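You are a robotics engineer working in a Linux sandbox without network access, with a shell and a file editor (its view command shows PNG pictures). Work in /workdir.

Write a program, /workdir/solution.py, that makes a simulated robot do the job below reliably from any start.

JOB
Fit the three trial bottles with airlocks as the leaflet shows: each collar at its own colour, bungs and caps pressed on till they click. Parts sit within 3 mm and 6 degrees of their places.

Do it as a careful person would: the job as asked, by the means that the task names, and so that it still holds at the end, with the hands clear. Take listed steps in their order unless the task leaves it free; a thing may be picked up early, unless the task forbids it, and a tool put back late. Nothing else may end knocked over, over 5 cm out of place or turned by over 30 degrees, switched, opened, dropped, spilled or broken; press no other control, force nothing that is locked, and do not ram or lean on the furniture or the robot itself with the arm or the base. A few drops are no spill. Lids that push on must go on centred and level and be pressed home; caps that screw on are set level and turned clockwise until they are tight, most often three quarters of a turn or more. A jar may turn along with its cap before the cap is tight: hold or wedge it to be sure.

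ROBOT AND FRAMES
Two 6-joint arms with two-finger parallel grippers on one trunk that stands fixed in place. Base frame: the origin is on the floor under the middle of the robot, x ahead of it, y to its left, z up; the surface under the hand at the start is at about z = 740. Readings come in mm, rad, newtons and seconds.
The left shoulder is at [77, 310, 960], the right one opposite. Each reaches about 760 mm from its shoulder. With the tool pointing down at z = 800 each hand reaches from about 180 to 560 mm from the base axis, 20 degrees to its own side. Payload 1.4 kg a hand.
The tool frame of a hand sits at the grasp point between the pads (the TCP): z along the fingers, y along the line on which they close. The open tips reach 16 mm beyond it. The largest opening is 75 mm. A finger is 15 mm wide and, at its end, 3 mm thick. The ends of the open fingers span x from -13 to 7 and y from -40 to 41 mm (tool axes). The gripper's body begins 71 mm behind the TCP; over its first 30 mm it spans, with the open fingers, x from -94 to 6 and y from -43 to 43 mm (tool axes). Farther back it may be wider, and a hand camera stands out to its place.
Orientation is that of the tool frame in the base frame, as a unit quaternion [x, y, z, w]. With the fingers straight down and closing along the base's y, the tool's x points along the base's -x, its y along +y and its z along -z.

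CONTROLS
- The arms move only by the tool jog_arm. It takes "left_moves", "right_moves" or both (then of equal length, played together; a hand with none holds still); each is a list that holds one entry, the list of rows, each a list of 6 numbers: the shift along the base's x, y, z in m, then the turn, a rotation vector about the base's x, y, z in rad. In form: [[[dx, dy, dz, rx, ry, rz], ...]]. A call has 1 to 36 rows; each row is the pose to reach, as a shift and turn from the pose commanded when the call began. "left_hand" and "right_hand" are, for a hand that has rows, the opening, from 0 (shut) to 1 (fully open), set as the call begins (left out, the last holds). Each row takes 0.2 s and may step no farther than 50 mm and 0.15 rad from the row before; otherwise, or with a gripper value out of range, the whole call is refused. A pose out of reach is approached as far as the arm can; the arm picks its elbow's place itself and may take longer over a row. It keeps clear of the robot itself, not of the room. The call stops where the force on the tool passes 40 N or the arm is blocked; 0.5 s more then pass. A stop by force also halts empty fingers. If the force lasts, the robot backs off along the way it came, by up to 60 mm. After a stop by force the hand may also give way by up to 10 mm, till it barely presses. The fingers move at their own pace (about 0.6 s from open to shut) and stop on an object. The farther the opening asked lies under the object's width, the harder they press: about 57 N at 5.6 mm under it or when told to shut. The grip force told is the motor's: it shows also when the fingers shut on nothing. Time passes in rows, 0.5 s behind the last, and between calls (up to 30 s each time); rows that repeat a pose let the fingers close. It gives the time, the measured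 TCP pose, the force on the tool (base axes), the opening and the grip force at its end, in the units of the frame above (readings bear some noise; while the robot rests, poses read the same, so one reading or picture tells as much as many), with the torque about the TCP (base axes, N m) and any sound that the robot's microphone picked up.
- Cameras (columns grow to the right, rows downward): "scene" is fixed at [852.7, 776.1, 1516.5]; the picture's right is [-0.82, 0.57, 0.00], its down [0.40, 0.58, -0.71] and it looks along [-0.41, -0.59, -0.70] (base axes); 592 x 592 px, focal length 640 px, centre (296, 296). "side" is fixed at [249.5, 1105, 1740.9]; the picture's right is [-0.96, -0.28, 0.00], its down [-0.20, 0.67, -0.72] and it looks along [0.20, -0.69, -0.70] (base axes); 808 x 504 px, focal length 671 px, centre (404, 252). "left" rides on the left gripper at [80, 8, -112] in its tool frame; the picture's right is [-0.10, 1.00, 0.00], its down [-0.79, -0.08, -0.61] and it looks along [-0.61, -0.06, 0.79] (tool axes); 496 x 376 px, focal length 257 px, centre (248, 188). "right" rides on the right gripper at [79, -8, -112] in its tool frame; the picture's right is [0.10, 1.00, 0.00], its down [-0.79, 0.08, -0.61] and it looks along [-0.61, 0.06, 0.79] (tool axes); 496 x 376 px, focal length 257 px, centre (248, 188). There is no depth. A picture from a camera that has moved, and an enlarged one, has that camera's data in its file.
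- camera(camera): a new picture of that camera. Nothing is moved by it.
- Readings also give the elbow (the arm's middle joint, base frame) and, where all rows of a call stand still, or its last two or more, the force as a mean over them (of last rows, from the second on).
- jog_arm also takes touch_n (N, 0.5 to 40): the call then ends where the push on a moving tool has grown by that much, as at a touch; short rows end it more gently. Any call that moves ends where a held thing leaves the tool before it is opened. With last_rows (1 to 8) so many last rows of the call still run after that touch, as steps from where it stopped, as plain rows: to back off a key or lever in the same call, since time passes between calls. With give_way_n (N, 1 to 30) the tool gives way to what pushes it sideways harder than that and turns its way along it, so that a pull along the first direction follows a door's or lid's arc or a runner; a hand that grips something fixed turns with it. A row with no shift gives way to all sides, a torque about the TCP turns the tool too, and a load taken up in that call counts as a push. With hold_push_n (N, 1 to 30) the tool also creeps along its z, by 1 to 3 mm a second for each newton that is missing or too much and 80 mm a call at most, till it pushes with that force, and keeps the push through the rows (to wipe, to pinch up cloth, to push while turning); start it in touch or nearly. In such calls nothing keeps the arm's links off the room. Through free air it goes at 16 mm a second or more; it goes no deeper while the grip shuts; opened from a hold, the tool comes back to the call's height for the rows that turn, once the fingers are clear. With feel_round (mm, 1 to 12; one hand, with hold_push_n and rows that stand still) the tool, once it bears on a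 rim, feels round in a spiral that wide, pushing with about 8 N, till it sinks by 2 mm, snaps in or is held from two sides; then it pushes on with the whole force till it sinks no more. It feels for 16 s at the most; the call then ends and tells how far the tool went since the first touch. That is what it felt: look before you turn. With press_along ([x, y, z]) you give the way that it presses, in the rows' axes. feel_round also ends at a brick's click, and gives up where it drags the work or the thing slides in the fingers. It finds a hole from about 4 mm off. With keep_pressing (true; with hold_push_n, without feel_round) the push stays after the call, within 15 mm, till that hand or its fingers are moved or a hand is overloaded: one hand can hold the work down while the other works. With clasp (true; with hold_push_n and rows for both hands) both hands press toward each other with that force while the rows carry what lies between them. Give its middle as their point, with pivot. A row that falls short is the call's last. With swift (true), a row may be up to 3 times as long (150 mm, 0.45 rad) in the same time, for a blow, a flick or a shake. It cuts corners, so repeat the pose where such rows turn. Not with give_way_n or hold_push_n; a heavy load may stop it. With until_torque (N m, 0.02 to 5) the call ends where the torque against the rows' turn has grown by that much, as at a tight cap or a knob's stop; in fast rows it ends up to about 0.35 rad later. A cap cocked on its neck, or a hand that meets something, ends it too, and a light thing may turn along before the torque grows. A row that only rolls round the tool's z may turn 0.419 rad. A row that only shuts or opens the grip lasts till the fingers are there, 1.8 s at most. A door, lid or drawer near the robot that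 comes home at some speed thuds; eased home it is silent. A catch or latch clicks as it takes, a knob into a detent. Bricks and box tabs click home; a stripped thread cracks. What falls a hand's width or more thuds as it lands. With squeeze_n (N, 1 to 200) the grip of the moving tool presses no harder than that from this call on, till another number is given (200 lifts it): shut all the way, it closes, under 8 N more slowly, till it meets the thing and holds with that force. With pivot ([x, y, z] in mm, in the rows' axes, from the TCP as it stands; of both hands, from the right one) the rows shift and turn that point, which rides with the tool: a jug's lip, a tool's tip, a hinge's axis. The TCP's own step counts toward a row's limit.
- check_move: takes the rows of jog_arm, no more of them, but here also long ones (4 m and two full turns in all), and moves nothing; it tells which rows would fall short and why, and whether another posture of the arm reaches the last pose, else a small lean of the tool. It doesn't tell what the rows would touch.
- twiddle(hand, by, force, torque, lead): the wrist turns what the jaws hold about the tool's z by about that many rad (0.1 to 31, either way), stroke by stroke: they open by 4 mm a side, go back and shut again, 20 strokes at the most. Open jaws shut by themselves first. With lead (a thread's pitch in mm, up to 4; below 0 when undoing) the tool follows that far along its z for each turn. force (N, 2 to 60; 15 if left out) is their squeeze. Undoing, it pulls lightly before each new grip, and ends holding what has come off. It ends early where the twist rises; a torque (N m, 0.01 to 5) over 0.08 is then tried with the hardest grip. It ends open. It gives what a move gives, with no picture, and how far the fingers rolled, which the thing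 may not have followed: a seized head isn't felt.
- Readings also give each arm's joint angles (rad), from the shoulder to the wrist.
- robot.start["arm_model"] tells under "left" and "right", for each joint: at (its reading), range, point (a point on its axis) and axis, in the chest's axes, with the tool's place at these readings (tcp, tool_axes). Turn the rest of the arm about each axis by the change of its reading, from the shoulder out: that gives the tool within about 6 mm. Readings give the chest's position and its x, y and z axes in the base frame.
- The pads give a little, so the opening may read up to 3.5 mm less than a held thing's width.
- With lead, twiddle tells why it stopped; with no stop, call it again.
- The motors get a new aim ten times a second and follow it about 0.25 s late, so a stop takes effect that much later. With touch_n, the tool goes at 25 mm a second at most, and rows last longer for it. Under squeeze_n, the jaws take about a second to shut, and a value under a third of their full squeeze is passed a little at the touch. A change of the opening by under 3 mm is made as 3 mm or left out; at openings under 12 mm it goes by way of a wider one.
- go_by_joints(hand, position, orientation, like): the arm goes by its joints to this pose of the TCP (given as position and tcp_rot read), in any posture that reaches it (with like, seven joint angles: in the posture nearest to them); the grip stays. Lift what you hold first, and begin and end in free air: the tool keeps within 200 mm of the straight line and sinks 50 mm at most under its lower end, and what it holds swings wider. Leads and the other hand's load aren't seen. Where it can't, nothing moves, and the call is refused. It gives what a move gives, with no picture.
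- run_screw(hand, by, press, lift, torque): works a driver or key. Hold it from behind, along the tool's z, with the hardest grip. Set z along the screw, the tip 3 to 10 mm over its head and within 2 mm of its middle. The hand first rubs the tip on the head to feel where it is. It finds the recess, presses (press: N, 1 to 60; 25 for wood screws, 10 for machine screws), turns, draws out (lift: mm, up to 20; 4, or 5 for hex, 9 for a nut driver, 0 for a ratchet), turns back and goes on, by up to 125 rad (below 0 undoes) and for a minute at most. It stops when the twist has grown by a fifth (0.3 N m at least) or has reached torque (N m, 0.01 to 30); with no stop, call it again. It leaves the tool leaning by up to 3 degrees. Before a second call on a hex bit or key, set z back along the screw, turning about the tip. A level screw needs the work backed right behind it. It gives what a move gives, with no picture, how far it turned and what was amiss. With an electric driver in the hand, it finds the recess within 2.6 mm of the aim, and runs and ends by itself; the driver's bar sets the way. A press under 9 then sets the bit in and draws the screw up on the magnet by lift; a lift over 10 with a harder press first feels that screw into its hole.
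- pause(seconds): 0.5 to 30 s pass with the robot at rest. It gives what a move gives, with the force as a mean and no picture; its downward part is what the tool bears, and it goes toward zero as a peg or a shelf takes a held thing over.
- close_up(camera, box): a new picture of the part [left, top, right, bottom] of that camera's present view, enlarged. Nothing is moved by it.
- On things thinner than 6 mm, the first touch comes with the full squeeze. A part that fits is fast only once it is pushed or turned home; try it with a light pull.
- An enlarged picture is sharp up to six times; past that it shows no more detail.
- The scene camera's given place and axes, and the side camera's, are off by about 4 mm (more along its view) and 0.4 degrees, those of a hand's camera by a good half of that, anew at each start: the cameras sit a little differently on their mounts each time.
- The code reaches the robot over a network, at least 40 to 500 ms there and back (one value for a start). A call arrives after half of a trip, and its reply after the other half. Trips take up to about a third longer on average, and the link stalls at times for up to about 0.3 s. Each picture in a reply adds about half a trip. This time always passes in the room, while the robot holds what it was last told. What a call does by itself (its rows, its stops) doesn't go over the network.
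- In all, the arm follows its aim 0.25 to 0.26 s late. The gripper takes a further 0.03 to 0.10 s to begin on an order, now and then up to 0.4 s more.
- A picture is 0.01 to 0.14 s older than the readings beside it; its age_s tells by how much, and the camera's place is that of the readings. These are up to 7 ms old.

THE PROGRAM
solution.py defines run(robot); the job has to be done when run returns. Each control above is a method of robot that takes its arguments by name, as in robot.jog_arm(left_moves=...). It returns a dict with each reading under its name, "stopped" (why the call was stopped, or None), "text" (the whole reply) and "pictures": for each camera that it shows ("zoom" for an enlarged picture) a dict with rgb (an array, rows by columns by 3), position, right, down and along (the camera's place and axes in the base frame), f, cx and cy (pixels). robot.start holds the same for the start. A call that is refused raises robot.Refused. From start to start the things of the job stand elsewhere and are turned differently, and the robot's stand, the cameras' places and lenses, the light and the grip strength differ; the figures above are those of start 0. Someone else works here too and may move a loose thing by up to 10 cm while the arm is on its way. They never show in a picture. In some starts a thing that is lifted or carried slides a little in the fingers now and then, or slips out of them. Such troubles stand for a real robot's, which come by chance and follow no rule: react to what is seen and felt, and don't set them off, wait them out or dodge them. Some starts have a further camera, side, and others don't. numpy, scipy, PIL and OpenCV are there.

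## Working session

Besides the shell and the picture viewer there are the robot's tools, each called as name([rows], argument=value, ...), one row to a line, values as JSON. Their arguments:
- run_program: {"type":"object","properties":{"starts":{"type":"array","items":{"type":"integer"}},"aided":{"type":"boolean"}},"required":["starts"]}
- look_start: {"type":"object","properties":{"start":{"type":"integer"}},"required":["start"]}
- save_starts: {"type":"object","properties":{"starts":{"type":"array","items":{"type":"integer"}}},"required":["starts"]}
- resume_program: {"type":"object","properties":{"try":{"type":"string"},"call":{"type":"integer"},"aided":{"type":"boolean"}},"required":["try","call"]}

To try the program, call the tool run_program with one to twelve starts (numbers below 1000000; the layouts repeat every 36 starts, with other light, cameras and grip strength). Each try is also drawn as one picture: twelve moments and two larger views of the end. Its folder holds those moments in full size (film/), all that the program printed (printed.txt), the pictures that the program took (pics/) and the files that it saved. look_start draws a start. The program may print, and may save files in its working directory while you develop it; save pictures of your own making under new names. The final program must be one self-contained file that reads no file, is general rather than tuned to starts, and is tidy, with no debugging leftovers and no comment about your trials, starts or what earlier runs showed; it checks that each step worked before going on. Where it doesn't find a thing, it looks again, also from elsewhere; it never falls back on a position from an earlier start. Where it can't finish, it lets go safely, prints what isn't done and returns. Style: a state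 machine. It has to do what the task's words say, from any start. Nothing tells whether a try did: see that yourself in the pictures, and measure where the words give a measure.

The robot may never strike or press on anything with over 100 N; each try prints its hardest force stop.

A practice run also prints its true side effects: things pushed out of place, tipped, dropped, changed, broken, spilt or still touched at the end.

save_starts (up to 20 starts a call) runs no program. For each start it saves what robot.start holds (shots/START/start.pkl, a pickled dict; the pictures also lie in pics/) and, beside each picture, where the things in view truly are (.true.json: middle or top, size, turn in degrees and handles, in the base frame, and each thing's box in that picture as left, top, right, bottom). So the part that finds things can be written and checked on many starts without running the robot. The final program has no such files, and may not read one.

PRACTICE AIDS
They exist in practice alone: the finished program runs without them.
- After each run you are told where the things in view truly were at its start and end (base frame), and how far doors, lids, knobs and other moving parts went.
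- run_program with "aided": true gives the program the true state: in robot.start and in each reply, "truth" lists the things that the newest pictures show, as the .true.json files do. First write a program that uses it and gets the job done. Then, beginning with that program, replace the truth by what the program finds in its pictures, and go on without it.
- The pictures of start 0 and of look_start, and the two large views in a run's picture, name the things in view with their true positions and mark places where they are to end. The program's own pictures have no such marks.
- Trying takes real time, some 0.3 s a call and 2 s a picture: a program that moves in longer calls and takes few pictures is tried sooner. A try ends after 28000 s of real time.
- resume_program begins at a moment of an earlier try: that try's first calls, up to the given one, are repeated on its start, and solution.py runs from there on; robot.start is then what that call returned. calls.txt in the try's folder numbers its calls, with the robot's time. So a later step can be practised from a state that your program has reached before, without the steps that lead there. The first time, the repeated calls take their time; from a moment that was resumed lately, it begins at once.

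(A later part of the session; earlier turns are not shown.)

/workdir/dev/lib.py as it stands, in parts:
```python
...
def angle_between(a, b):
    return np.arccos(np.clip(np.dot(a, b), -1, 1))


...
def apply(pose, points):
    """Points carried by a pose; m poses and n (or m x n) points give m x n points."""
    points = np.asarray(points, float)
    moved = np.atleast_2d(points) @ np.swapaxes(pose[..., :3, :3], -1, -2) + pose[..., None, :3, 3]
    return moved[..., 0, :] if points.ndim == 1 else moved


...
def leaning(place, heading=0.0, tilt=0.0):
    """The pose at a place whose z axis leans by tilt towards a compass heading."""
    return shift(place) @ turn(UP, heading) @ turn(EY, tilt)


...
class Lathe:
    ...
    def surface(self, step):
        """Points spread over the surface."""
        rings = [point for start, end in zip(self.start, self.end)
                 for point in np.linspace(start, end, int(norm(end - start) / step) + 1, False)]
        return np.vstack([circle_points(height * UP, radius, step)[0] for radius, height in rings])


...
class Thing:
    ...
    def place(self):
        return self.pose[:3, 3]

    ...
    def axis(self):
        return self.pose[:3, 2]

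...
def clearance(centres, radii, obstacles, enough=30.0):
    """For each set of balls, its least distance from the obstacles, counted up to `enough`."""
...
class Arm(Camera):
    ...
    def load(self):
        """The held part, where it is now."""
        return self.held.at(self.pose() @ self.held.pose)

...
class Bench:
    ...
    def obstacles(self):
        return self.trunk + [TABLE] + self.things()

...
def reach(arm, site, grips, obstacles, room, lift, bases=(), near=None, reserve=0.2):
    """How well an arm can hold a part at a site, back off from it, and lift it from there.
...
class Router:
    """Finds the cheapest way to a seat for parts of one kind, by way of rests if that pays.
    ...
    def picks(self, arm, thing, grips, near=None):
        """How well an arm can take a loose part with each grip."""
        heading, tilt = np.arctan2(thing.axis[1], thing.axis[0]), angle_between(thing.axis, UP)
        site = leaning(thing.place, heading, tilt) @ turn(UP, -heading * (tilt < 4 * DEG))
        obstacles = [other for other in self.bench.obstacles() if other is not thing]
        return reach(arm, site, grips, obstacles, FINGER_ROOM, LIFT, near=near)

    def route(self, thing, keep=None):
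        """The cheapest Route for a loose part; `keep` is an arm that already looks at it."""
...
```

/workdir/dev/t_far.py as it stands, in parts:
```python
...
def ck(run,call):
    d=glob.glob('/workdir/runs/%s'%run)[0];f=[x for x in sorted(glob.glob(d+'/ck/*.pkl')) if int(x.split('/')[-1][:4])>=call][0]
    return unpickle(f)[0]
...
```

```bash
cd /workdir; cat src/80_job.py; cat src/75_looking.py
```

```text
# ---------------------------------------------------------------------------------------------
# The job, as a state machine
# ---------------------------------------------------------------------------------------------

MOST_STEPS, MOST_HITCHES, MOST_RESTS, FAIR_COST = 1200, 9, 4, 25
PRESS_FORCES = (8, 14, 20, 26, 32, 39, 46, 54)


class Job:
    """Each state is a method that does one step, checks it, and returns the next state.

    A step that fails raises a Hitch, which leads to `recover`. Hitches and rests are counted
    from the last part that was fitted.
    """

    def __init__(self, robot):
        self.bench = Bench()
        self.rig = Rig(robot, self.bench)
        self.troubles = (Hitch, robot.Refused, ValueError, cv2.error)
        self.router = self.route = self.arm = self.job = self.rest = self.seat = self.lost = None
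        self.calibrated, self.mending, self.failed = False, False, []
        self.hitches = self.rests = self.tries = self.above = 0

    def run(self):
        state = self.calibrate
        for _ in range(MOST_STEPS):
            state = self.step(state)
            if state is None:
                return
        self.finish()

    def step(self, state):
        try:
            return state()
        except self.troubles as trouble:
            print(f"Trying again: {trouble}.")
            if isinstance(trouble, Lost):
                self.lost = trouble.part
            elif self.route is not None and not self.mending:
                self.failed.append(self.route)
            self.hitches, self.mending = self.hitches + 1, True
            return self.recover if self.hitches < MOST_HITCHES + 3 else self.finish

    def calibrate(self):
        rig = self.rig
        for arm in rig.arms:
            rig.park(arm)
        rig.pin_stand()
        rig.calibrate_scene()
        for arm in rig.arms:
            rig.calibrate(arm)
            rig.park(arm)
        offset = shift(np.mean([arm.errors[6:9] for arm in rig.arms], axis=0))
        self.bench.trunk = [thing.at(offset @ thing.pose) for thing in TRUNK]
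        self.calibrated = True
        return self.survey

    def survey(self):
        """Look over the whole table; after the first time, from other places."""
        rig, bench = self.rig, self.bench
        anew = bench.furniture is not UNSURVEYED
        for arm in rig.arms:
            rig.park(arm)
        views = rig.overview() + rig.sweep(rig.arms[0], anew) + rig.sweep(rig.arms[1], anew)
        if anew:
            bench.follow_stand(views)
        else:
            bench.furniture = find_furniture(views, bench.stand)
        hints, bench.loose = bench.loose, []
        bench.take_in(find_parts([kind for kind, _ in bench.unfitted()], views, bench.things(), bench.bounds(), hints))
        return self.choose

    def choose(self):
        """Decide which part is moved next, by which arm, and where to."""
        for arm in self.rig.arms:
            arm.trim = np.zeros(3)
        self.route, self.mending = None, False
        kinds = dict.fromkeys(kind for kind, _ in self.bench.due())
        if not kinds:
            return self.finish
        things = [thing for thing in self.bench.loose if thing.kind in kinds]
        if not things:
            raise Hitch(f"no {' or '.join(kinds)} was found")
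        for thorough in (False, True):
            routers = {kind: Router(self.rig.arms, self.bench, kind, self.failed, thorough) for kind in kinds}
            route = min((routers[thing.kind].route(thing) for thing in things), key=lambda route: route.cost)
            if route.cost < FAIR_COST:
                break
        if not np.isfinite(route.cost):
            raise Hitch(f"no {' or '.join(kinds)} is in reach")
        self.route, self.router = route, routers[route.thing.kind]
        return self.approach

    def approach(self):
        """Bring the hand before the part, and look again till the grip is settled."""
        rig, loose = self.rig, self.bench.loose
        for look in range(5):
            route = self.route
            arm = self.arm = route.arm
            arm.grip(route.width + 2 * FINGER_ROOM)
            rig.bring(arm, route.tool @ shift(-route.back * UP))
            thing = loose[loose.index(route.thing)] = sight_loose(rig, arm, route.thing, 1 + 0.08 * self.hitches)
            better = self.router.route(thing, keep=arm)
            if not np.isfinite(better.cost):
                raise Hitch(f"the {thing.kind} can't be gripped")
            self.route, ready = better, arm.solve(better.tool @ shift(-better.back * UP))[0]
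            same = better.arm is arm and abs(better.width - route.width) < 2
            if same and travel(arm.joints, ready) < 25 + 15 * look:
                return self.pick
        raise Lost(thing, "would not stay in place")

    def pick(self):
        arm, route, thing = self.arm, self.route, self.route.thing
        before = route.tool @ shift((34 - route.back) * UP)
        if not (arm.settle(before, 1.5) and arm.glide(route.tool, 7, touching=True)):
            raise Hitch(f"the hand was stopped before the {thing.kind}")
        if arm.short_of(route.tool) @ route.tool[:3, 2] > 4:
            raise Hitch(f"the fingers did not get round the {thing.kind}")
        arm.ease()
        arm.grip(0, PARTS[thing.kind].squeeze)
        if not 0.6 * route.width < arm.width < route.width + 3:
            arm.grip(route.width + 2 * FINGER_ROOM)
            self.failed.append(route)
            raise Lost(thing, "is not in the grip")
        arm.held, arm.held_width = pinched(thing.at(inverse(arm.pose()) @ thing.pose)), arm.width
        self.bench.loose.remove(thing)
        self.job, self.rest, self.tries, arm.snaps = route.job, route.rest, 0, 0
        if not arm.glide(shift(LIFT * UP) @ arm.pose()):
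            raise Hitch(f"the {thing.kind} could not be lifted")
        return self.carry

    def carry(self):
        """See how the part sits in the fingers, and take it to above its seat or rest."""
        arm, rig = self.arm, self.rig
        arm.trim = np.zeros(3)
        view = rig.shoot(arm, arm.load().corners, 10) or rig.shoot(arm)
        view.doubt = 0.05
        regard(arm, view)
        part = PARTS[arm.held.kind]
        if self.job is None:
            found, height = reach_rest(arm, self.bench, self.rest), LIFT - 14
        else:
            found, height = reach_seat(arm, self.bench, self.job, held_grip(arm), 3.5), part.depth - part.drop + HOVER
        if not np.isfinite(found.costs[0]):
            raise Hitch(f"the {arm.held.kind} sits badly in the grip")
        rig.bring(arm, shift((height + 14) * UP) @ found.tools[0])
        arm.descend(shift(height * UP) @ found.tools[0])
        if self.job is None:
            self.rest = found.tools[0] @ arm.held.pose
            return self.put_down
        return self.watch if part.fine else self.align

    def watch(self):
        """Bring the free hand's camera to bear on the gap between the part and its base."""
        load = self.arm.load()
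        foot = apply(load.pose, -load.shape.height / 2 * UP)
        self.rig.watch(self.arm, np.vstack([circle_points(foot - down * UP, 19, 12)[0] for down in (0, 16, 45)]))
        return self.align

    def gauge(self):
        """Look how far the held part's foot is beside and above its seat, and how much it leans."""
        self.seat = sight_base(self.rig, self.arm, self.job)
        part, foot = inverse(self.seat) @ self.arm.load().pose, -self.arm.held.shape.height / 2 * UP
        off = apply(part, foot) - foot
        return norm(off[:2]), off[2], angle_between(part[:3, 2], UP)

    def goal(self, height):
        """The tool's pose that holds the part straight over its seat, as last seen."""
        seat, load = self.seat @ shift(height * UP), self.arm.load()
        seated = nudge(load.pose, np.r_[seat[:3, 3] - load.place, np.cross(load.axis, seat[:3, 2])])
        return seated @ inverse(self.arm.held.pose)

    def align(self):
        """Bring the part to just over its seat, by sight."""
        arm, part = self.arm, PARTS[self.arm.held.kind]
        for look in range(9):
            beside, self.above, lean = self.gauge()
            goal = self.goal(part.depth + 7)
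            if lean > (12 if arm.solve(shift(18 * UP) @ goal)[1] > 0.03 else 3.5) * DEG:
                self.try_again("keeps turning in the fingers")
                return self.carry
            lenience = 1 + 0.12 * look
            if beside < part.aim * lenience and lean < 2.2 * DEG * lenience and 1 < self.above - part.depth < 18:
                return self.insert
            gain = 0.75 if look and beside < 3 else 1
            arm.descend(nudge(arm.pose(), gain * twist_between(arm.pose(), goal)))
        raise Hitch(f"the {self.arm.held.kind} could not be aimed at its seat")

    def insert(self):
        """Lower the part into its seat, stage by stage; if it is held up, lift it and aim again."""
        arm, part = self.arm, PARTS[self.arm.held.kind]
        for _ in range(4):
            lowest = 1.5 * part.clicks
            if part.drop:  # the finger tips stay above the base, or they would catch in it as they open
                lowest = max(part.drop, part.depth + TIP_ROOM - tips_over_foot(part, held_grip(arm))[0])
            end = max(lowest, min(self.above, part.depth + 2) - 11)
            way = self.above - end
            arm.creep(-way * self.seat[:3, 2])
            beside, self.above, lean = self.gauge()
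            if beside > 3.5 or lean > 9 * DEG:
                break
            if self.above < max(part.drop + part.near, lowest + 2.5):
                return self.release
            if self.above - end > 4.5:
                break
        self.try_again("would not go in")
        arm.descend(shift(-5 * UP) @ arm.pose())
        return self.align if self.rig.watcher else self.watch

    def try_again(self, trouble):
        """Lift the held part clear of its seat for another try, if there is one left."""
        self.arm.creep(max(PARTS[self.arm.held.kind].depth + 14 - self.above, 5) * UP, 7)
        self.tries += 1
        if self.tries > 3:
            raise Hitch(f"the {self.arm.held.kind} {trouble}")

    def let_go(self):
        """Open the fingers a little, and back off from the part."""
        arm, grip = self.arm, held_grip(self.arm)
        arm.ease()
        arm.grip(max(grip.widths[0], self.route.width) + 2 * RELEASE_ROOM)
        arm.glide(arm.pose() @ shift(-grip.backs[0] * UP))

    def release(self):
        self.bench.mark_fitted(*self.job)
        self.tries = 0
        self.let_go()
        return self.press if PARTS[self.job[0]].clicks and not self.arm.snaps else self.check

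    def seated(self, beside, above, lean):
        """The let-go part as the hand sees it, and its offset from its seat, if that is within these bounds.

        If the other hand's camera agrees that it is not, the part counts as loose again.
        """
        bench, job = self.bench, self.job
        for look in range(2):
            if look:
                self.rig.watch(self.arm, bench.fitted[job].corners)
            seen, seat = sight_seated(self.rig, self.arm, job)
            off, there = inverse(seat) @ seen.thing.pose, merit(seen) > PARTS[job[0]].there
            if there and norm(off[:2, 3]) < beside and abs(off[2, 3]) < above and off[2, 2] > np.cos(lean):
                return seen.thing, off[:3, 3]
        part, body = bench.fitted.pop(job).at(bench.seat(*job) @ off), ("body", job[1])
        if PARTS[job[0]].base == "body" and merit(sight_seated(self.rig, self.arm, body)[0]) < PARTS["body"].there:
            bench.fitted.pop(body)
            bench.fitted.pop(("bell", job[1]), None)
        if not there:
            raise Lost(part, "is not in its seat")
        bench.loose.append(part)
        raise Hitch(f"the {part.kind} sits askew")

    def press(self):
        """Press a bung or cap home with the finger tips, straight down, till it clicks."""
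        bench, part, options = self.bench, self.bench.fitted[self.job], []
        presses = presses_for(part.shape)
        for arm in self.rig.arms:
            found = reach(arm, part.pose, presses, [thing for thing in bench.obstacles() if thing is not part], 0, 20,
                          near=arm.joints if arm is self.arm else None)
            costs = found.costs + presses.costs + (3 - 6 * self.tries) * (arm is not self.arm)
            options.append((costs.min(), arm, inverse(part.pose) @ found.tools[costs.argmin()]))
        cost, arm, touch = min(options, key=lambda option: option[0])
        self.tries += 1
        if not np.isfinite(cost):
            raise Hitch(f"the {part.kind} can't be pressed")
        self.arm = arm
        self.rig.bring(arm, shift(32 * UP) @ part.pose @ touch)
        arm.grip(PRESS_OPENING)
        seen, _ = self.seated(3.5, 7, 8 * DEG)
        tool = shift(seen.place - part.place) @ part.pose @ touch
        arm.settle(shift(8 * UP) @ tool, 1.5)
        arm.glide(shift(-UP) @ tool, 4, touching=True)
        arm.push_down(fingertip(tool), PRESS_FORCES)
        arm.glide(shift(32 * UP) @ tool, 8)
        if not arm.snaps:
            raise Hitch(f"the {part.kind} did not click")
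        return self.check

    def check(self):
        """Go on if the part has clicked home, or else is seen to sit as it should."""
        if not PARTS[self.job[0]].clicks:
            _, off = self.seated(3, 3, 6 * DEG)
            if self.job[0].endswith("collar"):
                self.bench.fitted[self.job].pose = self.bench.seat(*self.job) @ shift(off * [1, 1, 0])
        self.job, self.failed, self.hitches, self.rests = None, [], 0, 0
        return self.choose

    def put_down(self):
        arm, tool = self.arm, self.rest @ inverse(self.arm.held.pose)
        arm.glide(shift(8 * UP) @ tool, 8)
        arm.glide(shift(-2 * UP) @ tool, 3, touching=True)
        self.bench.loose.append(grounded(arm.held.at(self.rest), self.bench.furniture))
        self.let_go()
        self.rests += 1
        if self.rests > MOST_RESTS:
            self.rests = 0
            raise Hitch("regripping gets no further")
        return self.recover if self.mending else self.choose

    def recover(self):
        """Get clear after a hitch, and look for what may have moved."""
        if self.arm is not None and self.arm.held is not None:
            return self.set_aside
        if self.lost is not None and self.lost not in self.bench.loose:
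            self.lost = self.lost.at(shift(-max(hovering(self.lost, self.bench.things()), 0) * UP) @ self.lost.pose)
            self.bench.loose.append(self.lost)
            self.arm.grip(self.route.width + 2 * FINGER_ROOM)
        for arm in self.rig.arms:
            self.rig.withdraw(arm)
            arm.trim = np.zeros(3)
        if self.job in self.bench.fitted and PARTS[self.job[0]].clicks and self.tries < 3:
            return self.press
        if self.job in self.bench.fitted:
            self.bench.unsure.append(self.job)
        self.job = None
        if self.hitches >= MOST_HITCHES:
            return self.finish
        if not self.calibrated:
            return self.calibrate
        if self.lost is not None:
            return self.search
        return self.survey if self.hitches > 1 or self.route is None else self.choose

    def set_aside(self):
        """Choose a place to put the held part down at."""
        arm, bench, part = self.arm, self.bench, PARTS[self.arm.held.kind]
        self.rig.withdraw(arm)
        sites = list(rest_sites(bench, arm.held, part.rests + part.tilts * (self.hitches > 1)))
        sites += [(self.route.thing.pose, 5.0)] * int(self.route.thing.place[2] < TABLE_TOP + 70)
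        costs = [reach_rest(arm, bench, site).costs[0] + cost for site, cost in sites]
        self.job, self.rest = None, sites[np.argmin(costs)][0]
        return self.carry

    def search(self):
        """Look for the lost part round where it was last."""
        rig, bench, thing, self.lost = self.rig, self.bench, self.lost, None
        x, y, _ = thing.place
        area = grid((x - 125, x + 125), (y - 125, y + 125), [TABLE_TOP + 25])
        rig.face(self.arm, area, (300, 360, 420, 500), anew=self.hitches > 1)
        bench.loose = [other for other in bench.loose if other is not thing]
        views = [rig.shoot(self.arm, (area + corner) / 2, 25) for corner in area] + [rig.shoot(self.arm)]
        rig.park(self.arm)
        views = [view for view in views + [rig.shoot(rig.scene, area, 20)] if view is not None]
        found = find_parts([thing.kind], views, bench.things(), (area[0, :2] - 25, area[-1, :2] + 25), [thing])
        bench.take_in(found)
        sure = found and found[0].score > PARTS[thing.kind].sure
        return self.choose if sure and self.hitches % 3 else self.survey

    def finish(self):
        """Put down what is still held, clear the hands, and tell what is not done."""
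        for arm in self.rig.arms:
            try:
                if arm.held is not None:
                    self.rig.lower(arm)
                    self.let_go()
                self.rig.withdraw(arm)
                self.rig.park(arm)
            except self.troubles as trouble:
                print(f"The {arm.name} arm could not be parked: {trouble}.")
        for kind, colour in self.bench.unfitted():
            print(f"Not done: the {kind} at the {colour} label.")
        for kind, colour in self.bench.unsure:
            print(f"Not known to be home: the {kind} at the {colour} label.")


def run(robot):
    Job(robot).run()
# ---------------------------------------------------------------------------------------------
# Close looks at the work in hand
# ---------------------------------------------------------------------------------------------

OFFSETS = np.linspace(-9, 9, 21)


def pinched(part):
    """A part in the tool's frame, centred and set straight as flat fingers do it."""
    across = part.axis[1]
    lean = np.cross(part.axis, np.sign(across) * EY if abs(across) > 0.8 else unit(part.axis * [1, 0, 1]))
    return part.at(nudge(part.pose, np.r_[-part.place[1] * EY, lean]))


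def as_seen(arm):
    """The held part where it is now, flattened as much as the fingers' opening shows."""
    load = arm.load()
    if load.kind == "bung" and abs(arm.held.axis[1]) < 0.5:
        load.shape = Squashed(BUNG, arm.held.pose[1, :3], np.clip((arm.width + 0.7) / (2 * BUNG.radius), 0.5, 1))
    return load


def in_fingers(arm, shifts, turn_about_y):
    """A prior on a held part: it may slide between the fingers and turn about their line."""
    return leeway((shifts, 0.4, shifts), np.array([0.7 * DEG, turn_about_y, 0.7 * DEG]), arm.pose())


def regard(arm, view, others=(), margin=0.0):
    """Find how the held part sits in the fingers; True if it has slid, which has to fit better by a margin."""
    load, tool = as_seen(arm), arm.pose()
    pivot, towards = tool @ shift(10 * UP), unit(view.eye - load.place)
    guesses = [load.at(shift(nearer * towards) @ pivot @ turn(EY, angle) @ inverse(pivot) @ load.pose)
               for angle in np.array([0, -7, 7, -15, 15, -26, 26]) * DEG for nearer in (0, -4, 4)]
    guesses += [guess.at(shift(-sunk * UP) @ guess.pose) for guess in guesses[:15:3]
                for sunk in np.arange(9, 0.6 * load.shape.bound + 4, 9)]
    coarse = view.around(load.place, 1.5 * load.shape.bound + 20, 45 / load.shape.bound)
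    guesses = sorted((coarse.slide(guess, 9, others) for guess in guesses), key=lambda guess: -guess.score)[:3]
    guesses = [load] + [load.at(tool @ pinched(guess.at(inverse(tool) @ guess.pose)).pose) for guess in guesses]
    fits = [fit(guess, in_fingers(arm, 3, 6 * DEG), [view], (2, 1.5, 1, 1, 0.7, 0.5), others) for guess in guesses]
    seen = max(fits, key=lambda seen: merit(seen) - 0.006 * min(norm(seen.thing.place - load.place), 9))
    kept = fit(load, in_fingers(arm, 0.7, 1.5 * DEG), [view], (1, 0.7, 0.5), others)
    slid = merit(seen) > merit(kept) + margin
    if slid:
        arm.held = arm.held.at(inverse(tool) @ seen.thing.pose)
    return slid


def sight_loose(rig, arm, thing, lenience):
    """A loose part as it truly lies. A small difference is put down to the arm's error."""
    others = solid(other for other in rig.bench.things() if other is not thing)
    seen = look_closely(thing, rig.views(arm, thing.corners, 22), others, thing.place[2] + arm.trim[2])
    found = grounded(seen.thing, others)
    sunk = arm.trim[2] + found.place[2] - seen.thing.place[2]
    if merit(seen) * lenience < PARTS[thing.kind].there or abs(sunk) > 15 * lenience:
        raise Lost(thing, "is not where it was")
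    moved = (found.place - thing.place) * [1, 1, 0]
    if norm(moved) < 10:
        found = found.at(shift(-moved) @ found.pose)
    arm.trim = arm.trim + found.place - seen.thing.place
    return Thing(found.kind, found.shape, found.pose)


def footing(bench, job):
    """A job's base in one with all that stays put round it, and the things that may hide them."""
    base = bench.base(*job)
    firm = [thing for (kind, colour), thing in bench.fitted.items()
            if colour == job[1] and kind not in (job[0], "bell")] or [base]
    others = [thing for thing in (bench.stand, *bench.fitted.values())
              if thing not in firm and thing is not bench.fitted.get(job)]
    return as_one(firm, base), others


def as_one(things, lead):
    """Things joined into one, with the kind and pose of the leading one."""
    return Thing(lead.kind, Stack([thing.at(inverse(lead.pose) @ thing.pose) for thing in things]), lead.pose)


def shifted(way, *things):
    return [thing.at(shift(way) @ thing.pose) for thing in things]


def fit_on_base(starts, prior, views):
    """The best Fits of a part and its base together, from starts of (part, base, *others)."""
    return max((fit_together([part, base], [prior, leeway(2.5, 0.7 * DEG)], views, (2, 1.5, 1, 0.7, 0.5), others)
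                for part, base, *others in starts), key=lambda fits: fits[0].match + fits[1].match)


def views_of_seat(rig, arm, job, part):
    """Views of a part, its seat and the bottle's shoulder."""
    return rig.views(arm, np.vstack([part.corners, part.at(rig.bench.seat(*job)).corners,
                                     circle_points(rig.bench.seat("bottle", job[1])[:3, 3] + 10 * UP, 26, 9)[0]]), 9)


def sight_base(rig, arm, job):
    """Fit the held part and its base together, and trim the arm by it; returns the seat's pose."""
    base, others = footing(rig.bench, job)
    views = views_of_seat(rig, arm, job, arm.load())
    arm.held = pinched(arm.held)
    loads, starts = [as_seen(arm)], []
    if regard(arm, views[0], others + [base], 0.07):
        loads.append(as_seen(arm))
    for load in loads:
        way = best_offset(load, base, grid(OFFSETS, OFFSETS, OFFSETS), 3 if arm.trim.any() else 5, views, others)
        sight = unit(load.place - views[0].eye)
        nearer = 0.5 * (way @ sight) * sight
        starts.append(shifted(-nearer, load) + shifted(way - nearer, base, *others))
        if norm(way) > 1:
            starts.append([load, base, *others])
    load, base = fit_on_base(starts, in_fingers(arm, 1.5, 3 * DEG), views)
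    arm.held = arm.held.at(inverse(arm.pose()) @ load.thing.pose)
    if foot_sign(load.thing, views, others + [base.thing] * (job[0] == "body")) < -0.15:
        arm.held = flipped(arm.held)
        raise Hitch(f"the {job[0]} is upside down")
    if base.match < 0.2 and base.seen > 500:
        raise Hitch(f"the {base.thing.kind} for the {job[0]} is not where it was")
    seat = rig.bench.seat_on(base.thing.pose, job)
    error = rig.bench.seat(*job)[:3, 3] - seat[:3, 3]
    arm.trim = arm.trim + error
    return shift(error) @ seat


def sight_seated(rig, arm, job):
    """Fit a part that has been let go together with its base; returns its Fit and the seat's pose."""
    (base, others), part = footing(rig.bench, job), rig.bench.fitted[job]
    views = views_of_seat(rig, arm, job, part)
    views[0].doubt, ways = 4.0, grid(OFFSETS[4:-4], OFFSETS[4:-4], np.arange(-2, PARTS[job[0]].depth + 3))
    way, starts = best_offset(base, part, ways, 7, views, others), []
    coarse = views[0].around(part.place - 20 * UP, 90, 1.6)
    for guess in [part] + shifted(way, part) * bool(norm(way) > 1):
        starts.append(shifted(coarse.slide(as_one([guess, base], guess), 9, others).place - guess.place,
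                              guess, base, *others))
    views[0].doubt = 0.05
    part, base = fit_on_base(starts, leeway(3, 4 * DEG), views)
    return part, rig.bench.seat_on(base.thing.pose, job)
```

```bash
cd /workdir/dev; cat > t_x.py <<'X'
from t_far import *
job=ck('041_start55',320);B=job.bench
for t in B.loose:
    if t.kind!='bung': continue
    print(t.place,t.axis,t.score)
    print('   near',[(o.kind,o.place.round(),clearance(apply(t.pose,t.shape.surface(5)),0,[o],99.).round()) for o in B.obstacles() if o is not t and clearance(apply(t.pose,t.shape.surface(5)),0,[o],99.)<90])
    ro=Router(job.rig.arms,B,'bung',[],True)
    print('seats',ro.seats.min((0,2)))
    for a in job.rig.arms:
        r=ro.picks(a,t,ro.grips); print(a.name,np.isfinite(r.costs).sum(),np.sort(r.ranks)[:5])
        ob=[o for o in B.obstacles() if o is not t]
        site=leaning(t.place,np.arctan2(t.axis[1],t.axis[0]),angle_between(t.axis,UP))
        for nm,o in (('none',[]),('table',[TABLE]),('supp',[x for x in ob if x.kind in SUPPORTS]),('all',ob)):
            r=reach(a,site,ro.grips,o,FINGER_ROOM,LIFT);k=r.costs.argmin()
            print('  ',a.name,nm,np.isfinite(r.costs).sum(),r.costs.min().round(1),'tilt',(angle_between(-r.tools[k][:3,2],UP)/DEG).round())
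    r=ro.route(t);print(r.cost)
    if ro.rests: print(ro.rests[1].min(0).min(1), len(ro.rests[0]))
X
python3 t_x.py; ls /workdir/runs/041_start55/ /workdir/runs/041_start55/ov | tail -30; python3 -c "
import json
for t in json.load(open('/workdir/shots/19/pics/000_scene.true.json')) if 0 else []: print(t)
"; ls /workdir/shots | head -50
```

```text
[350.3 558.6 753.1] [ 0.  0. -1.] 0.5569227872496065
   near [('table', array([600., 350., 720.]), np.float64(-0.0)), ('board', array([444., 367., 745.]), np.float64(35.0)), ('kit', array([277., 615., 765.]), np.float64(52.0)), ('kit', array([363., 615., 747.]), np.float64(12.0)), ('kit', array([463., 605., 790.]), np.float64(63.0)), ('kit', array([443., 860., 740.]), np.float64(84.0))]
seats [0.8 1.9]
left 24 [0.3 0.4 0.4 0.7 0.8]
   left none 70 0.1 tilt 8.0
   left table 24 0.2 tilt 8.0
   left supp 24 0.2 tilt 8.0
   left all 24 0.3 tilt 8.0
right 0 [inf inf inf inf inf]
   right none 0 inf tilt 178.0
   right table 0 inf tilt 178.0
   right supp 0 inf tilt 178.0
   right all 0 inf tilt 178.0
inf
[10.6 10.7] 153
0255_approach_bung.tru
0261_regard.jpg
0266_align_bung.jpg
0266_align_bung.pkl
0266_align_bung.tru
0269_align_bung.jpg
0269_align_bung.pkl
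0269_align_bung.tru
0272_insert_bung.jpg
0272_insert_bung.pkl
0272_insert_bung.tru
0280_press_bung.jpg
0280_press_bung.pkl
0280_press_bung.tru
0292_approach_bung.jpg
0292_approach_bung.pkl
0292_approach_bung.tru
0299_regard.jpg
0305_align_bung.jpg
0305_align_bung.pkl
0305_align_bung.tru
0309_align_bung.jpg
0309_align_bung.pkl
0309_align_bung.tru
0312_insert_bung.jpg
0312_insert_bung.pkl
0312_insert_bung.tru
0320_press_bung.jpg
0320_press_bung.pkl
0320_press_bung.tru
0
1
10
11
12
13
14
15
16
17
18
19
2
20
21
22
23
24
25
26
27
28
29
3
30
31
32
33
34
35
4
5
6
7
8
9
```

```bash
cd /workdir; cat runs/041_start55/printed.txt | head -30; ls runs/041_start55 | head -20; grep -n -i "bung" runs/041_start55/out.txt | head -40; ls shots/19 shots/19/pics; cat src/40_robot.py
```

```text
Trying again: no bung is in reach.
Trying again: no bung is in reach.
Trying again: no bung is in reach.
Trying again: no bung is in reach.
Trying again: no bung is in reach.
Trying again: no bung is in reach.
Trying again: no bung is in reach.
Trying again: no bung is in reach.
Trying again: no bung is in reach.
Not done: the bung at the red label.
Not done: the body at the red label.
Not done: the body at the yellow label.
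Not done: the body at the green label.
Not done: the bell at the red label.
Not done: the bell at the yellow label.
Not done: the bell at the green label.
Not done: the cap at the red label.
Not done: the cap at the yellow label.
Not done: the cap at the green label.
calls.txt
ck
data.pkl
film
film.png
jogs.pkl
out.txt
ov
pics
printed.txt
solution.py
3:    found 31 bottle [509 352 800] t0 0.53; bottle [560 436 800] t0 0.64; bottle [509 273 800] t0 0.57; red collar [429 354 755] t0 0.66; yellow collar [423 268 755] t0 0.63; green collar [417 435 755] t0 0.63; bung [342 272 762] t0 0.64; bung [253 408 752] t0 0.58; bell [ 584 -158  753] t0 0.64; bell [427 -71 763] t1 0.63; bell [ 384 -142  763] t1 0.67; bung [350 559 753] t177 0.56; body [ 579 -297  756] t89 0.37; body [ 642 -165  756] t90 0.37; body [ 338 -104  782] t0 0.40; cap [ 354 -256  756] t1 0.62; cap [ 278 -282  751] t16 0.66; cap [ 262 -144  750] t11 0.60
170:    route bung [341.5 271.8 762.2] t0 left cost 0.5 slant 0 tilt 0 back 52 trim [0. 0. 0.] -> ('bung', 'green')
172:    fit 255 v2 bung m0.71/742 d [ 0.3 -0.1  1.5 -0.  -0.  -9. ]
173:    route bung [341.5 271.8 762.2] t0 left cost 0.7 slant 0 tilt 0 back 52 trim [-0.3  0.1 -1.5] -> ('bung', 'green')
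181:    regard 261 bung d [ 0.4 -0.1  0.2 -0.3  0.6  0. ]
184:    fit 266 v2 bung m0.62/553 bottle m0.56/1200 rel [-1.7 -0.  31.6] 1.0deg base [-0.6  0.8  1.3]
185:    fit 269 v2 bung m0.65/500 bottle m0.59/1165 rel [ 0.7  1.  20.6] 0.4deg base [-0.7 -0.5 -0.1]
188:    fit 272 v2 bung m0.65/441 bottle m0.57/970 rel [0.1 0.7 4.4] 1.3deg base [0.  0.1 0.8]
197:    fit 280 v2 bung m0.69/685 bottle m0.57/1053 rel [0.2 0.2 0.9] 0.1deg base [ 0.4 -1.5 -0.1]
208:    route bung [253.3 408.5 752.5] t0 left cost 0.8 slant 11 tilt 12 back 51 trim [0. 0. 0.] -> ('bung', 'yellow')
210:    fit 292 v2 bung m0.70/762 d [-0.4 -0.6  2.6 -0.1 -0.3 -0.3]
211:    route bung [253.3 408.5 752.5] t0 left cost 1.3 slant 11 tilt 11 back 51 trim [ 0.4  0.6 -2.6] -> ('bung', 'yellow')
220:    regard 299 bung d [ 2.5  0.8 -1.3  0.3  0.3 -0.1]
223:    fit 305 v3 bung m0.58/836 bottle m0.51/1934 rel [-3.8 -1.6 30.7] 0.5deg base [-1.2 -0.6  0.9] ERR [ 0.2  0.2 -0.3] tilt 0
224:    fit 309 v3 bung m0.50/687 bottle m0.54/1856 rel [-0.1  0.5 18.5] 0.6deg base [-0.2  0.4  1.3] ERR [-0.2  0.4 -0.5] tilt 1
227:    fit 312 v2 bung m0.51/453 bottle m0.56/1104 rel [-0.1  0.4  5.2] 2.3deg base [0.7 0.3 0.4] ERR [-1.2  1.8 -0.8] tilt 1
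236:    fit 320 v2 bung m0.70/686 bottle m0.59/1036 rel [0.  0.3 0.8] 0.3deg base [ 1.3 -0.  -1.1] ERR [ 0.2  0.1 -0.2] tilt 0
246:## Trying again: no bung is in reach.
249:    found 31 bell [ 584 -158  753] t0 0.68; bell [427 -71 763] t1 0.57; bell [ 384 -142  763] t1 0.61; bung [351 558 753] t177 0.56; body [ 579 -297  756] t89 0.38; body [ 644 -166  756] t89 0.40; body [ 339 -101  782] t0 0.38; cap [ 354 -255  755] t1 0.69; cap [ 278 -282  751] t16 0.70; cap [ 263 -145  746] t1 0.73
251:## Trying again: no bung is in reach.
254:    found 30 bell [ 585 -159  753] t0 0.63; bell [427 -71 763] t1 0.58; bell [ 384 -142  763] t1 0.61; bung [350 556 753] t177 0.58; body [ 579 -298  756] t90 0.39; body [ 642 -165  756] t89 0.46; body [ 339 -101  782] t0 0.41; cap [ 354 -255  755] t1 0.71; cap [ 278 -282  751] t16 0.69; cap [ 264 -145  746] t1 0.66
256:## Trying again: no bung is in reach.
259:    found 28 bell [ 585 -158  753] t0 0.63; bell [427 -70 763] t1 0.62; bell [ 384 -141  763] t1 0.62; bung [351 557 753] t177 0.56; body [ 579 -297  755] t90 0.38; body [ 643 -165  756] t88 0.40; body [ 337 -102  781] t0 0.40; cap [ 353 -256  756] t1 0.71; cap [ 277 -283  752] t16 0.69; cap [ 261 -144  746] t1 0.75
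261:## Trying again: no bung is in reach.
264:    found 30 bell [ 584 -157  753] t1 0.71; bell [426 -71 763] t1 0.60; bell [ 384 -143  763] t1 0.65; bung [348 557 753] t177 0.55; body [ 579 -298  756] t91 0.42; body [ 644 -164  756] t89 0.42; body [ 337 -102  781] t0 0.42; cap [ 355 -256  756] t1 0.73; cap [ 279 -282  751] t17 0.73; cap [ 262 -145  746] t1 0.75
266:## Trying again: no bung is in reach.
269:    found 30 bell [ 585 -158  753] t0 0.64; bell [427 -71 763] t1 0.64; bell [ 384 -143  763] t0 0.67; bung [349 559 753] t178 0.59; body [ 580 -297  756] t88 0.40; body [ 642 -164  756] t88 0.40; body [ 337 -101  781] t0 0.43; cap [ 353 -257  757] t3 0.76; cap [ 276 -283  751] t16 0.66; cap [ 262 -145  746] t0 0.73
271:## Trying again: no bung is in reach.
274:    found 30 bell [ 584 -158  753] t0 0.65; bell [427 -71 763] t1 0.62; bell [ 384 -142  763] t1 0.65; bung [350 559 753] t177 0.57; body [ 579 -298  756] t90 0.35; body [ 641 -166  756] t88 0.45; body [ 337 -102  781] t0 0.39; cap [ 353 -257  756] t1 0.74; cap [ 277 -283  751] t16 0.71; cap [ 263 -146  746] t1 0.65
276:## Trying again: no bung is in reach.
279:    found 30 bell [ 584 -159  753] t0 0.62; bell [427 -72 763] t1 0.60; bell [ 384 -142  763] t1 0.58; bung [348 560 753] t178 0.56; body [ 579 -298  756] t90 0.38; body [ 643 -166  756] t90 0.52; body [ 338 -102  782] t0 0.39; cap [ 354 -255  756] t1 0.69; cap [ 278 -282  751] t17 0.70; cap [ 262 -145  747] t3 0.61
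281:## Trying again: no bung is in reach.
284:    found 28 bell [ 583 -157  753] t1 0.60; bell [427 -71 763] t1 0.63; bell [ 384 -142  763] t1 0.61; bung [349 561 753] t177 0.59; body [ 579 -297  756] t91 0.37; body [ 643 -164  756] t89 0.45; body [ 339 -102  782] t0 0.39; cap [ 354 -255  756] t1 0.66; cap [ 277 -282  751] t16 0.67; cap [ 262 -146  747] t3 0.68
286:## Trying again: no bung is in reach.
289:## Not done: the bung at the red label.
shots/19:
pics
start.pkl

shots/19/pics:
000_left.json
000_left.png
000_left.true.json
000_right.json
000_right.png
000_right.true.json
000_scene.json
000_scene.png
000_scene.true.json
000_side.json
000_side.png
000_side.true.json
# ---------------------------------------------------------------------------------------------
# The robot: kinematics, cameras and arms
# ---------------------------------------------------------------------------------------------

SHOULDER_REACH, UPPER_ARM, FOREARM, WRIST = 20.0, 264.0, np.array([-60.0, 0, 245]), 74.0
TOOL = np.array([44, 0, 166.3])
JOINT_LIMITS = np.array([[-2.0, -1.45, 0.45, -1.5, -1.4, -2.02], [2.0, 2.0, 2.95, 1.5, 1.4, 2.02]])
COMPLIANCE = np.array([0.2, 0.2, 0.24, 5.2, 5.2, 5.2]) * DEG  # per N m
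FLEX = 0.13                                                   # the links' give, as a share of the motors'
RUN_UP = np.array([0.4, 0.9, 1.4, 1.8, 1.4, 1.4]) * DEG       # takes up the friction's slack


class Hitch(Exception):
    """A step did not work."""


class Lost(Hitch):
    """A part is not where it should be."""

    def __init__(self, part, how):
        super().__init__(f"the {part.kind} {how}")
        self.part = part


def link_poses(joints):
    """Poses of the upper arm, forearm, wrist and tool in the shoulder's frame."""
    swing, lift, elbow, pitch, yaw, roll = np.moveaxis(joints, -1, 0)
    upper = turn(UP, swing) @ shift(SHOULDER_REACH * EX) @ turn(EY, lift)
    fore = upper @ shift(UPPER_ARM * UP) @ turn(EY, elbow)
    wrist = fore @ shift(FOREARM) @ turn(EY, pitch) @ shift(WRIST * UP)
    return upper, fore, wrist, wrist @ turn(EX, yaw) @ turn(UP, roll) @ shift(TOOL)


def stretch(elbow):
    """How far the wrist is from the shoulder."""
    return norm(apply(turn(EY, elbow), FOREARM) + UPPER_ARM * UP)


def joints_for(tool):
    """The elbow-up joint angles for tool poses in the shoulder's frame; straight if too far."""
    wrist = apply(tool, -TOOL)
    swing = np.arctan2(wrist[..., 1], wrist[..., 0])
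    axes = turn(UP, -swing) @ tool
    pitch = np.arctan2(axes[..., 0, 2], axes[..., 2, 2]) % (2 * np.pi)
    out = norm(wrist[..., :2]) - SHOULDER_REACH - WRIST * np.sin(pitch)
    rise, fore = wrist[..., 2] - WRIST * np.cos(pitch), norm(FOREARM)
    bend = np.arccos(np.clip((out ** 2 + rise ** 2 - UPPER_ARM ** 2 - fore ** 2)
                             / (2 * UPPER_ARM * fore), -1, 1))
    lift = np.arctan2(out, rise) - np.arctan2(fore * np.sin(bend), UPPER_ARM + fore * np.cos(bend))
    elbow = bend - np.arctan2(FOREARM[0], FOREARM[2])
    return np.stack([swing, lift, elbow, pitch - lift - elbow,
                     np.arcsin(np.clip(-axes[..., 1, 2], -1, 1)),
                     np.arctan2(axes[..., 1, 0], axes[..., 1, 1])], -1)


class Camera:
    """A fixed camera. The errors of its told pose are learnt from sightings of the stand."""

    spread = np.r_[[5.0] * 3, [0.4 * DEG] * 3]

    def __init__(self, robot, name):
        self.robot, self.name = robot, name
        self.first = robot.start["pictures"][name]
        self.errors, self.sightings = np.zeros(len(self.spread)), []

    def told(self):
        return camera_pose(self.first)

    def corrected(self, told, errors):
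        return nudge(told, errors)

    def learn(self, view, seen, stand):
        """Take in that the stand was fitted as `seen` in a view of this camera."""
        floor = np.diag(np.r_[[0.4] * 3, [0.15 * DEG] * 3] ** 2)
        weight = np.linalg.cholesky(np.linalg.inv(seen.covariance + floor)).T
        self.sightings.append((camera_pose(view.picture), inverse(view.pose) @ seen.thing.pose,
                               stand.pose, weight))

        def misfit(scaled):
            return np.concatenate([scaled] + [
                weight @ twist_between(truth, self.corrected(told, scaled * self.spread) @ relative)
                for told, relative, truth, weight in self.sightings])

        solution = least_squares(misfit, self.errors / self.spread, loss="soft_l1", f_scale=2.5)
        self.errors = solution.x * self.spread

    def present(self):
        """A view with the camera's present pose, to aim with."""
        return View(self.first, self.corrected(self.told(), self.errors))

    def take(self, window=None):
        """A new picture: all of it, or the window [left, top, right, bottom] enlarged."""
        if window is None:
            picture = self.robot.camera(camera=self.name)["pictures"][self.name]
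        else:
            window = [int(round(edge)) for edge in window]
            picture = self.robot.close_up(camera=self.name, box=window)["pictures"]["zoom"]
        return View(picture, self.corrected(camera_pose(picture), self.errors))

    def window(self, points, border):
        """The window that shows these points with a border in mm, or None if they are outside."""
        view = self.present()
        pixels, middle = view.project(points), points.mean(0)
        if not view.shows(middle[None])[0]:
            return None
        low, high = pixels.min(0), pixels.max(0)
        half = ((high - low) / 2 + border * view.scale(middle)) / view.size
        half = np.clip(half.max(), 1 / 12, 1 / 2) * view.size
        centre = np.clip((low + high) / 2, half, view.size - half)
        return np.r_[centre - half, centre + half]


class Arm(Camera):
    """An arm with its hand camera. Joint angles are as read; poses are true ones.

    Its errors are those of the joint readings, of the shoulder's place and lean, of the tool's
    place and of the camera's lean. Friction makes each joint trail its aim; the moves allow for it.
    """

    spread = np.r_[np.array([1, 1, 1, 4, 1.5, 3]) * DEG, [18.0] * 3, [0.6 * DEG] * 2,
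                   [1.5] * 3, [0.25 * DEG] * 3]

    def __init__(self, robot, name):
        super().__init__(robot, name)
        self.side = 1 if name == "left" else -1
        self.shoulder = np.array(robot.start["chest position"]) + [60, 300 * self.side, 0]
        self.read(robot.start)
        self.told_mount = self.mount = inverse(self.read_pose(self.joints)) @ camera_pose(self.first)
        self.aim, self.adrift, self.trim = self.joints, True, np.zeros(3)
        self.held, self.held_width, self.snaps = None, 0.0, 0
        self.play = np.array([0.08, 0.22, 0.15, 0.45, 0.5, 0.5]) * DEG

    def read(self, reply):
        rotation = Rotation.from_quat(reply[f"{self.name}_tcp_rot"]).as_rotvec()
        self.joints = joints_for(shift(reply[f"{self.name}_position"] - self.shoulder) @ turn(rotation))
        self.width = reply[f"{self.name}_gripper_width"]
        self.reply = reply

    def read_pose(self, joints):
        return shift(self.shoulder) @ link_poses(joints)[-1]

    def base(self, errors):
        return shift(self.shoulder + errors[6:9] + self.trim) @ turn(np.r_[errors[9:11], 0])

    def told(self):
        return self.read_pose(self.joints) @ self.told_mount

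    def corrected(self, told, errors):
        joints = joints_for(shift(-self.shoulder) @ told @ inverse(self.told_mount))
        tool = self.base(errors) @ link_poses(joints + errors[:6])[-1]
        return tool @ nudge(np.eye(4), errors[11:]) @ self.mount

    def check_mount(self):
        """Learn where the camera truly sits from the edges of the open fingers."""
        view = View(self.take().picture, self.told_mount)
        view.doubt = 0.01
        guesses = [Thing("fingers", OPEN_FINGERS, shift(deeper * view.pose[:3, 2])) for deeper in range(-8, 9, 2)]
        seen = best_fit(guesses, [view], 6, leeway(3, 1e-4), (2, 1.5, 1, 1))
        if seen.match > 0.55:
            self.mount = inverse(seen.thing.pose) @ self.told_mount
        return seen.match > 0.55

    def pose(self, joints=None):
        joints = self.joints if joints is None else joints
        return self.base(self.errors) @ link_poses(joints + self.errors[:6])[-1] @ shift(self.errors[11:14])

    def solve(self, poses):
        """The joint angles for tool poses, and the room left to their limits.

        The room is in rad, or in tenths of a metre by which the arm could still stretch.
        """
        true = joints_for(inverse(self.base(self.errors)) @ poses @ shift(-self.errors[11:14]))
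        joints = true - self.errors[:6]
        low, high = np.minimum(joints, true), np.maximum(joints, true)
        room = np.minimum(low - JOINT_LIMITS[0], JOINT_LIMITS[1] - high).min(-1)
        return joints, np.minimum(room, (stretch(JOINT_LIMITS[0, 2]) - stretch(low[..., 2])) / 100)

    def balls(self, joints, opening):
        """The centres and radii of balls that fill the arm, finger tips first."""
        hand = np.vstack([FINGER_BALLS, FINGER_BALLS * [1, -1, 1, 1], HAND_BALLS,
                          CAMERA_BALL * [1, self.side, 1, 1]])
        groups = (hand, WRIST_BALLS, FOREARM_BALLS, UPPER_ARM_BALLS)
        upper, fore, wrist, tool = (self.base(self.errors) @ link for link in link_poses(joints + self.errors[:6]))
        links = (tool @ shift(self.errors[11:14]), wrist, fore, upper)
        centres = np.concatenate([apply(link, group[:, :3]) for link, group in zip(links, groups)], -2)
        outward, count = (tool[..., :3, 1] * np.asarray(opening)[..., None] / 2)[..., None, :], len(FINGER_BALLS)
        centres[..., :count, :] += outward
        centres[..., count:2 * count, :] -= outward
        return centres, np.vstack(groups)[:, 3]

    def bulk(self, joints=None):
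        """The arm as an obstacle: as it stands now, or at these joint angles."""
        balls = self.balls(self.joints if joints is None else joints, self.width)
        return Thing("arm", Balls(np.column_stack(balls)), np.eye(4))

    def fingers(self):
        return [Thing("finger", block, self.pose() @ shift(side * self.width / 2 * EY))
                for side, blocks in FINGER_BLOCKS.items() for block in blocks]

    def load(self):
        """The held part, where it is now."""
        return self.held.at(self.pose() @ self.held.pose)

    def jog(self, path, **options):
        """Play one row for each set of joint angles; returns whether all were played."""
        for first in range(0, len(path), 36):
            start, piece = self.read_pose(self.aim), np.array(path[first:first + 36])
            rows = [(twist_between(start, pose) * [1e-3, 1e-3, 1e-3, 1, 1, 1]).tolist()
                    for pose in self.read_pose(piece)]
            self.read(self.robot.jog_arm(**{f"{self.name}_moves": [rows]}, **options))
            self.snaps += "snap" in self.reply["text"]
            stopped = self.reply["stopped"] or "out of reach" in self.reply["text"]
            self.aim, self.adrift = (self.joints, True) if stopped else (piece[-1], self.adrift)
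            if self.held is not None and (self.width < 0.7 * self.held_width or "left the tool" in self.reply["text"]):
                part, self.held = self.load(), None
                raise Lost(part, "slipped out of the grip")
            if stopped:
                return False
        return True

    def timed(self, corners, pace):
        """Rows through these joint angles, at most `pace` mm apart and eased at every corner."""
        rows = []
        for start, end in zip(corners, corners[1:]):
            poses = self.read_pose(np.linspace(start, end, 13))
            steps = np.array([twist_between(a, b) for a, b in zip(poses, poses[1:])])
            length = 12 * max(norm(steps[:, :3]).max(), 330 * norm(steps[:, 3:]).max())
            count = int(length / pace) + 1 + (length > pace)
            strides = np.minimum(np.minimum(np.arange(count), np.arange(count)[::-1]) + 0.5, 1)
            rows += list(start + (np.cumsum(strides) / strides.sum())[:, None] * (end - start))
        return rows

    def go(self, corners, pace=42.0, touching=False):
        """Move through joint angles, aiming past the last by the friction's lag.

        A move that ends in free air shows where the motors' aim truly lies, and what the lag is.
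        """
        corners = [self.joints] + list(corners)
        heading = np.tanh((corners[-1] - corners[-2]) / (0.12 * DEG))
        aim = corners[-1] + self.play * heading
        if not self.jog(self.timed([self.aim] + corners[1:-1] + [aim], pace) + [aim]):
            return False
        missed = corners[-1] - self.joints
        if touching:
            return True
        if self.adrift:
            self.aim, self.adrift = self.aim - missed, False
        elif pace < 12:
            missed = np.clip(missed, -DEG, DEG) * heading ** 2
            self.aim = self.aim - 0.4 * missed
            self.play = np.clip(self.play + 0.1 * missed * heading, 0.03 * DEG, DEG)
        return True

    def glide(self, pose, pace=14.0, touching=False):
        """Move the tool straight to a pose, as far as the joints allow; False if it was stopped."""
        start = self.pose()
        twist = twist_between(start, pose)
        shares = np.linspace(0, 1, 21)
        room = self.solve(np.array([nudge(start, share * twist) for share in shares]))[1]
        share = shares[np.cumprod(room >= min(room[0], 0) - 0.005) > 0][-1]
        shares = np.linspace(0, share, int(share * norm(twist[:3]) / 25) + 2)[1:]
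        return self.go(self.solve(np.array([nudge(start, part * twist) for part in shares]))[0], pace, touching)

    def short_of(self, pose):
        """The way from where the tool is to a pose."""
        return pose[:3, 3] - self.pose()[:3, 3]

    def settle(self, pose, tolerance):
        """Glide to a pose in free air, and again while the tool stays off it."""
        for _ in range(3):
            if not self.glide(pose, 8):
                return False
            if norm(self.short_of(pose)) < tolerance:
                break
        return True

    def descend(self, pose):
        """Come down on a pose with every joint running one way, so that each lags as it did last time."""
        joints, above = self.solve(np.array([pose, shift(18 * UP) @ pose]))[0]
        run_up = np.where(above - joints > -0.1 * DEG, 1, -1) * np.maximum(abs(above - joints), RUN_UP)
        aim = self.aim + joints - self.joints
        return self.jog(self.timed([self.aim, aim + run_up, aim + run_up], 12)
                        + self.timed([aim + run_up, aim, aim], 5))

    def creep(self, way, pace=4.0):
        """Go on in a straight line, keeping the lag that the joints have."""
        poses = shift(np.outer(np.linspace(0, 1, int(norm(way) / pace) + 2), way)) @ self.pose()
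        aims = self.aim + self.solve(poses)[0] - self.joints
        return self.jog([*aims[1:], aims[-1]])

    def push_down(self, tip, forces):
        """Push straight down with a point of the tool, ever harder, till something snaps or the point slides."""
        joints, aim, self.snaps = self.joints, self.aim, 0
        levers = (apply(self.pose(joints + 1e-4 * np.eye(6)), tip) - apply(self.pose(), tip))[:, 2] / 1e-4
        for leads in np.outer(forces, -COMPLIANCE * levers * 1e-3):
            pushed = self.jog(self.timed([self.aim, aim + leads], 8) + [aim + leads])
            slide = apply(self.pose(), tip) - apply(self.pose(joints + FLEX * leads), tip)
            if not pushed or self.snaps or norm(slide * [1, 1, 0.3]) > 7:
                return

    def grip(self, opening, squeeze=200):
        """Set the fingers, in a still row, which waits for them."""
        if opening > 0:
            self.held = None
        self.jog([self.aim], squeeze_n=squeeze, **{f"{self.name}_hand": min(float(opening) / OPEN, 1.0)})

    def ease(self):
        """Stop leaning on what the tool touches, so that the arm stays where it is when the grip changes."""
        self.jog([self.aim + np.clip(self.joints - self.aim, -self.play, self.play)])
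```

```bash
cd /workdir; python3 - <<'X'
import json,glob
seen={}
for f in glob.glob('shots/19/pics/*.true.json'):
    d=json.load(open(f))
    L=d if isinstance(d,list) else d.get('things',d)
    for t in (L if isinstance(L,list) else L.values()):
        s=json.dumps(t)
        if 'bung' in s: print(f.split('/')[-1],s[:260])
X
grep -n "span\|held_width" src/*.py
```

```text
000_side.true.json {"name": "bung", "centre": [344.0, 559.0, 753.0], "size": [34.0, 34.0, 25.0], "yaw": 74.0, "tilt": 180, "foot_top_z": [740.0, 765.0], "box": [224, 139, 240, 154]}
000_side.true.json {"name": "bung", "centre": [247.0, 406.0, 752.0], "size": [34.0, 34.0, 25.0], "yaw": -65.0, "tilt": 0, "foot_top_z": [740.0, 765.0], "box": [219, 193, 236, 209]}
000_scene.true.json {"name": "bung", "centre": [344.0, 559.0, 753.0], "size": [34.0, 34.0, 25.0], "yaw": 74.0, "tilt": 180, "foot_top_z": [740.0, 765.0], "box": [495, 503, 522, 531]}
000_scene.true.json {"name": "bung", "centre": [247.0, 406.0, 752.0], "size": [34.0, 34.0, 25.0], "yaw": -65.0, "tilt": 0, "foot_top_z": [740.0, 765.0], "box": [471, 384, 496, 407]}
000_right.true.json {"name": "bung", "centre": [344.0, 559.0, 753.0], "size": [34.0, 34.0, 25.0], "yaw": 74.0, "tilt": 180, "foot_top_z": [740.0, 765.0]}
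000_right.true.json {"name": "bung", "centre": [247.0, 406.0, 752.0], "size": [34.0, 34.0, 25.0], "yaw": -65.0, "tilt": 0, "foot_top_z": [740.0, 765.0]}
000_left.true.json {"name": "bung", "centre": [344.0, 559.0, 753.0], "size": [34.0, 34.0, 25.0], "yaw": 74.0, "tilt": 180, "foot_top_z": [740.0, 765.0], "box": [323, 81, 348, 107]}
000_left.true.json {"name": "bung", "centre": [247.0, 406.0, 752.0], "size": [34.0, 34.0, 25.0], "yaw": -65.0, "tilt": 0, "foot_top_z": [740.0, 765.0], "box": [210, 8, 239, 42]}
src/40_robot.py:130:        self.held, self.held_width, self.snaps = None, 0.0, 0
src/40_robot.py:214:            if self.held is not None and (self.width < 0.7 * self.held_width or "left the tool" in self.reply["text"]):
src/65_grasping.py:82:    width = max(arm.held_width + 1, arm.width)
src/80_job.py:125:        arm.held, arm.held_width = pinched(thing.at(inverse(arm.pose()) @ thing.pose)), arm.width
```

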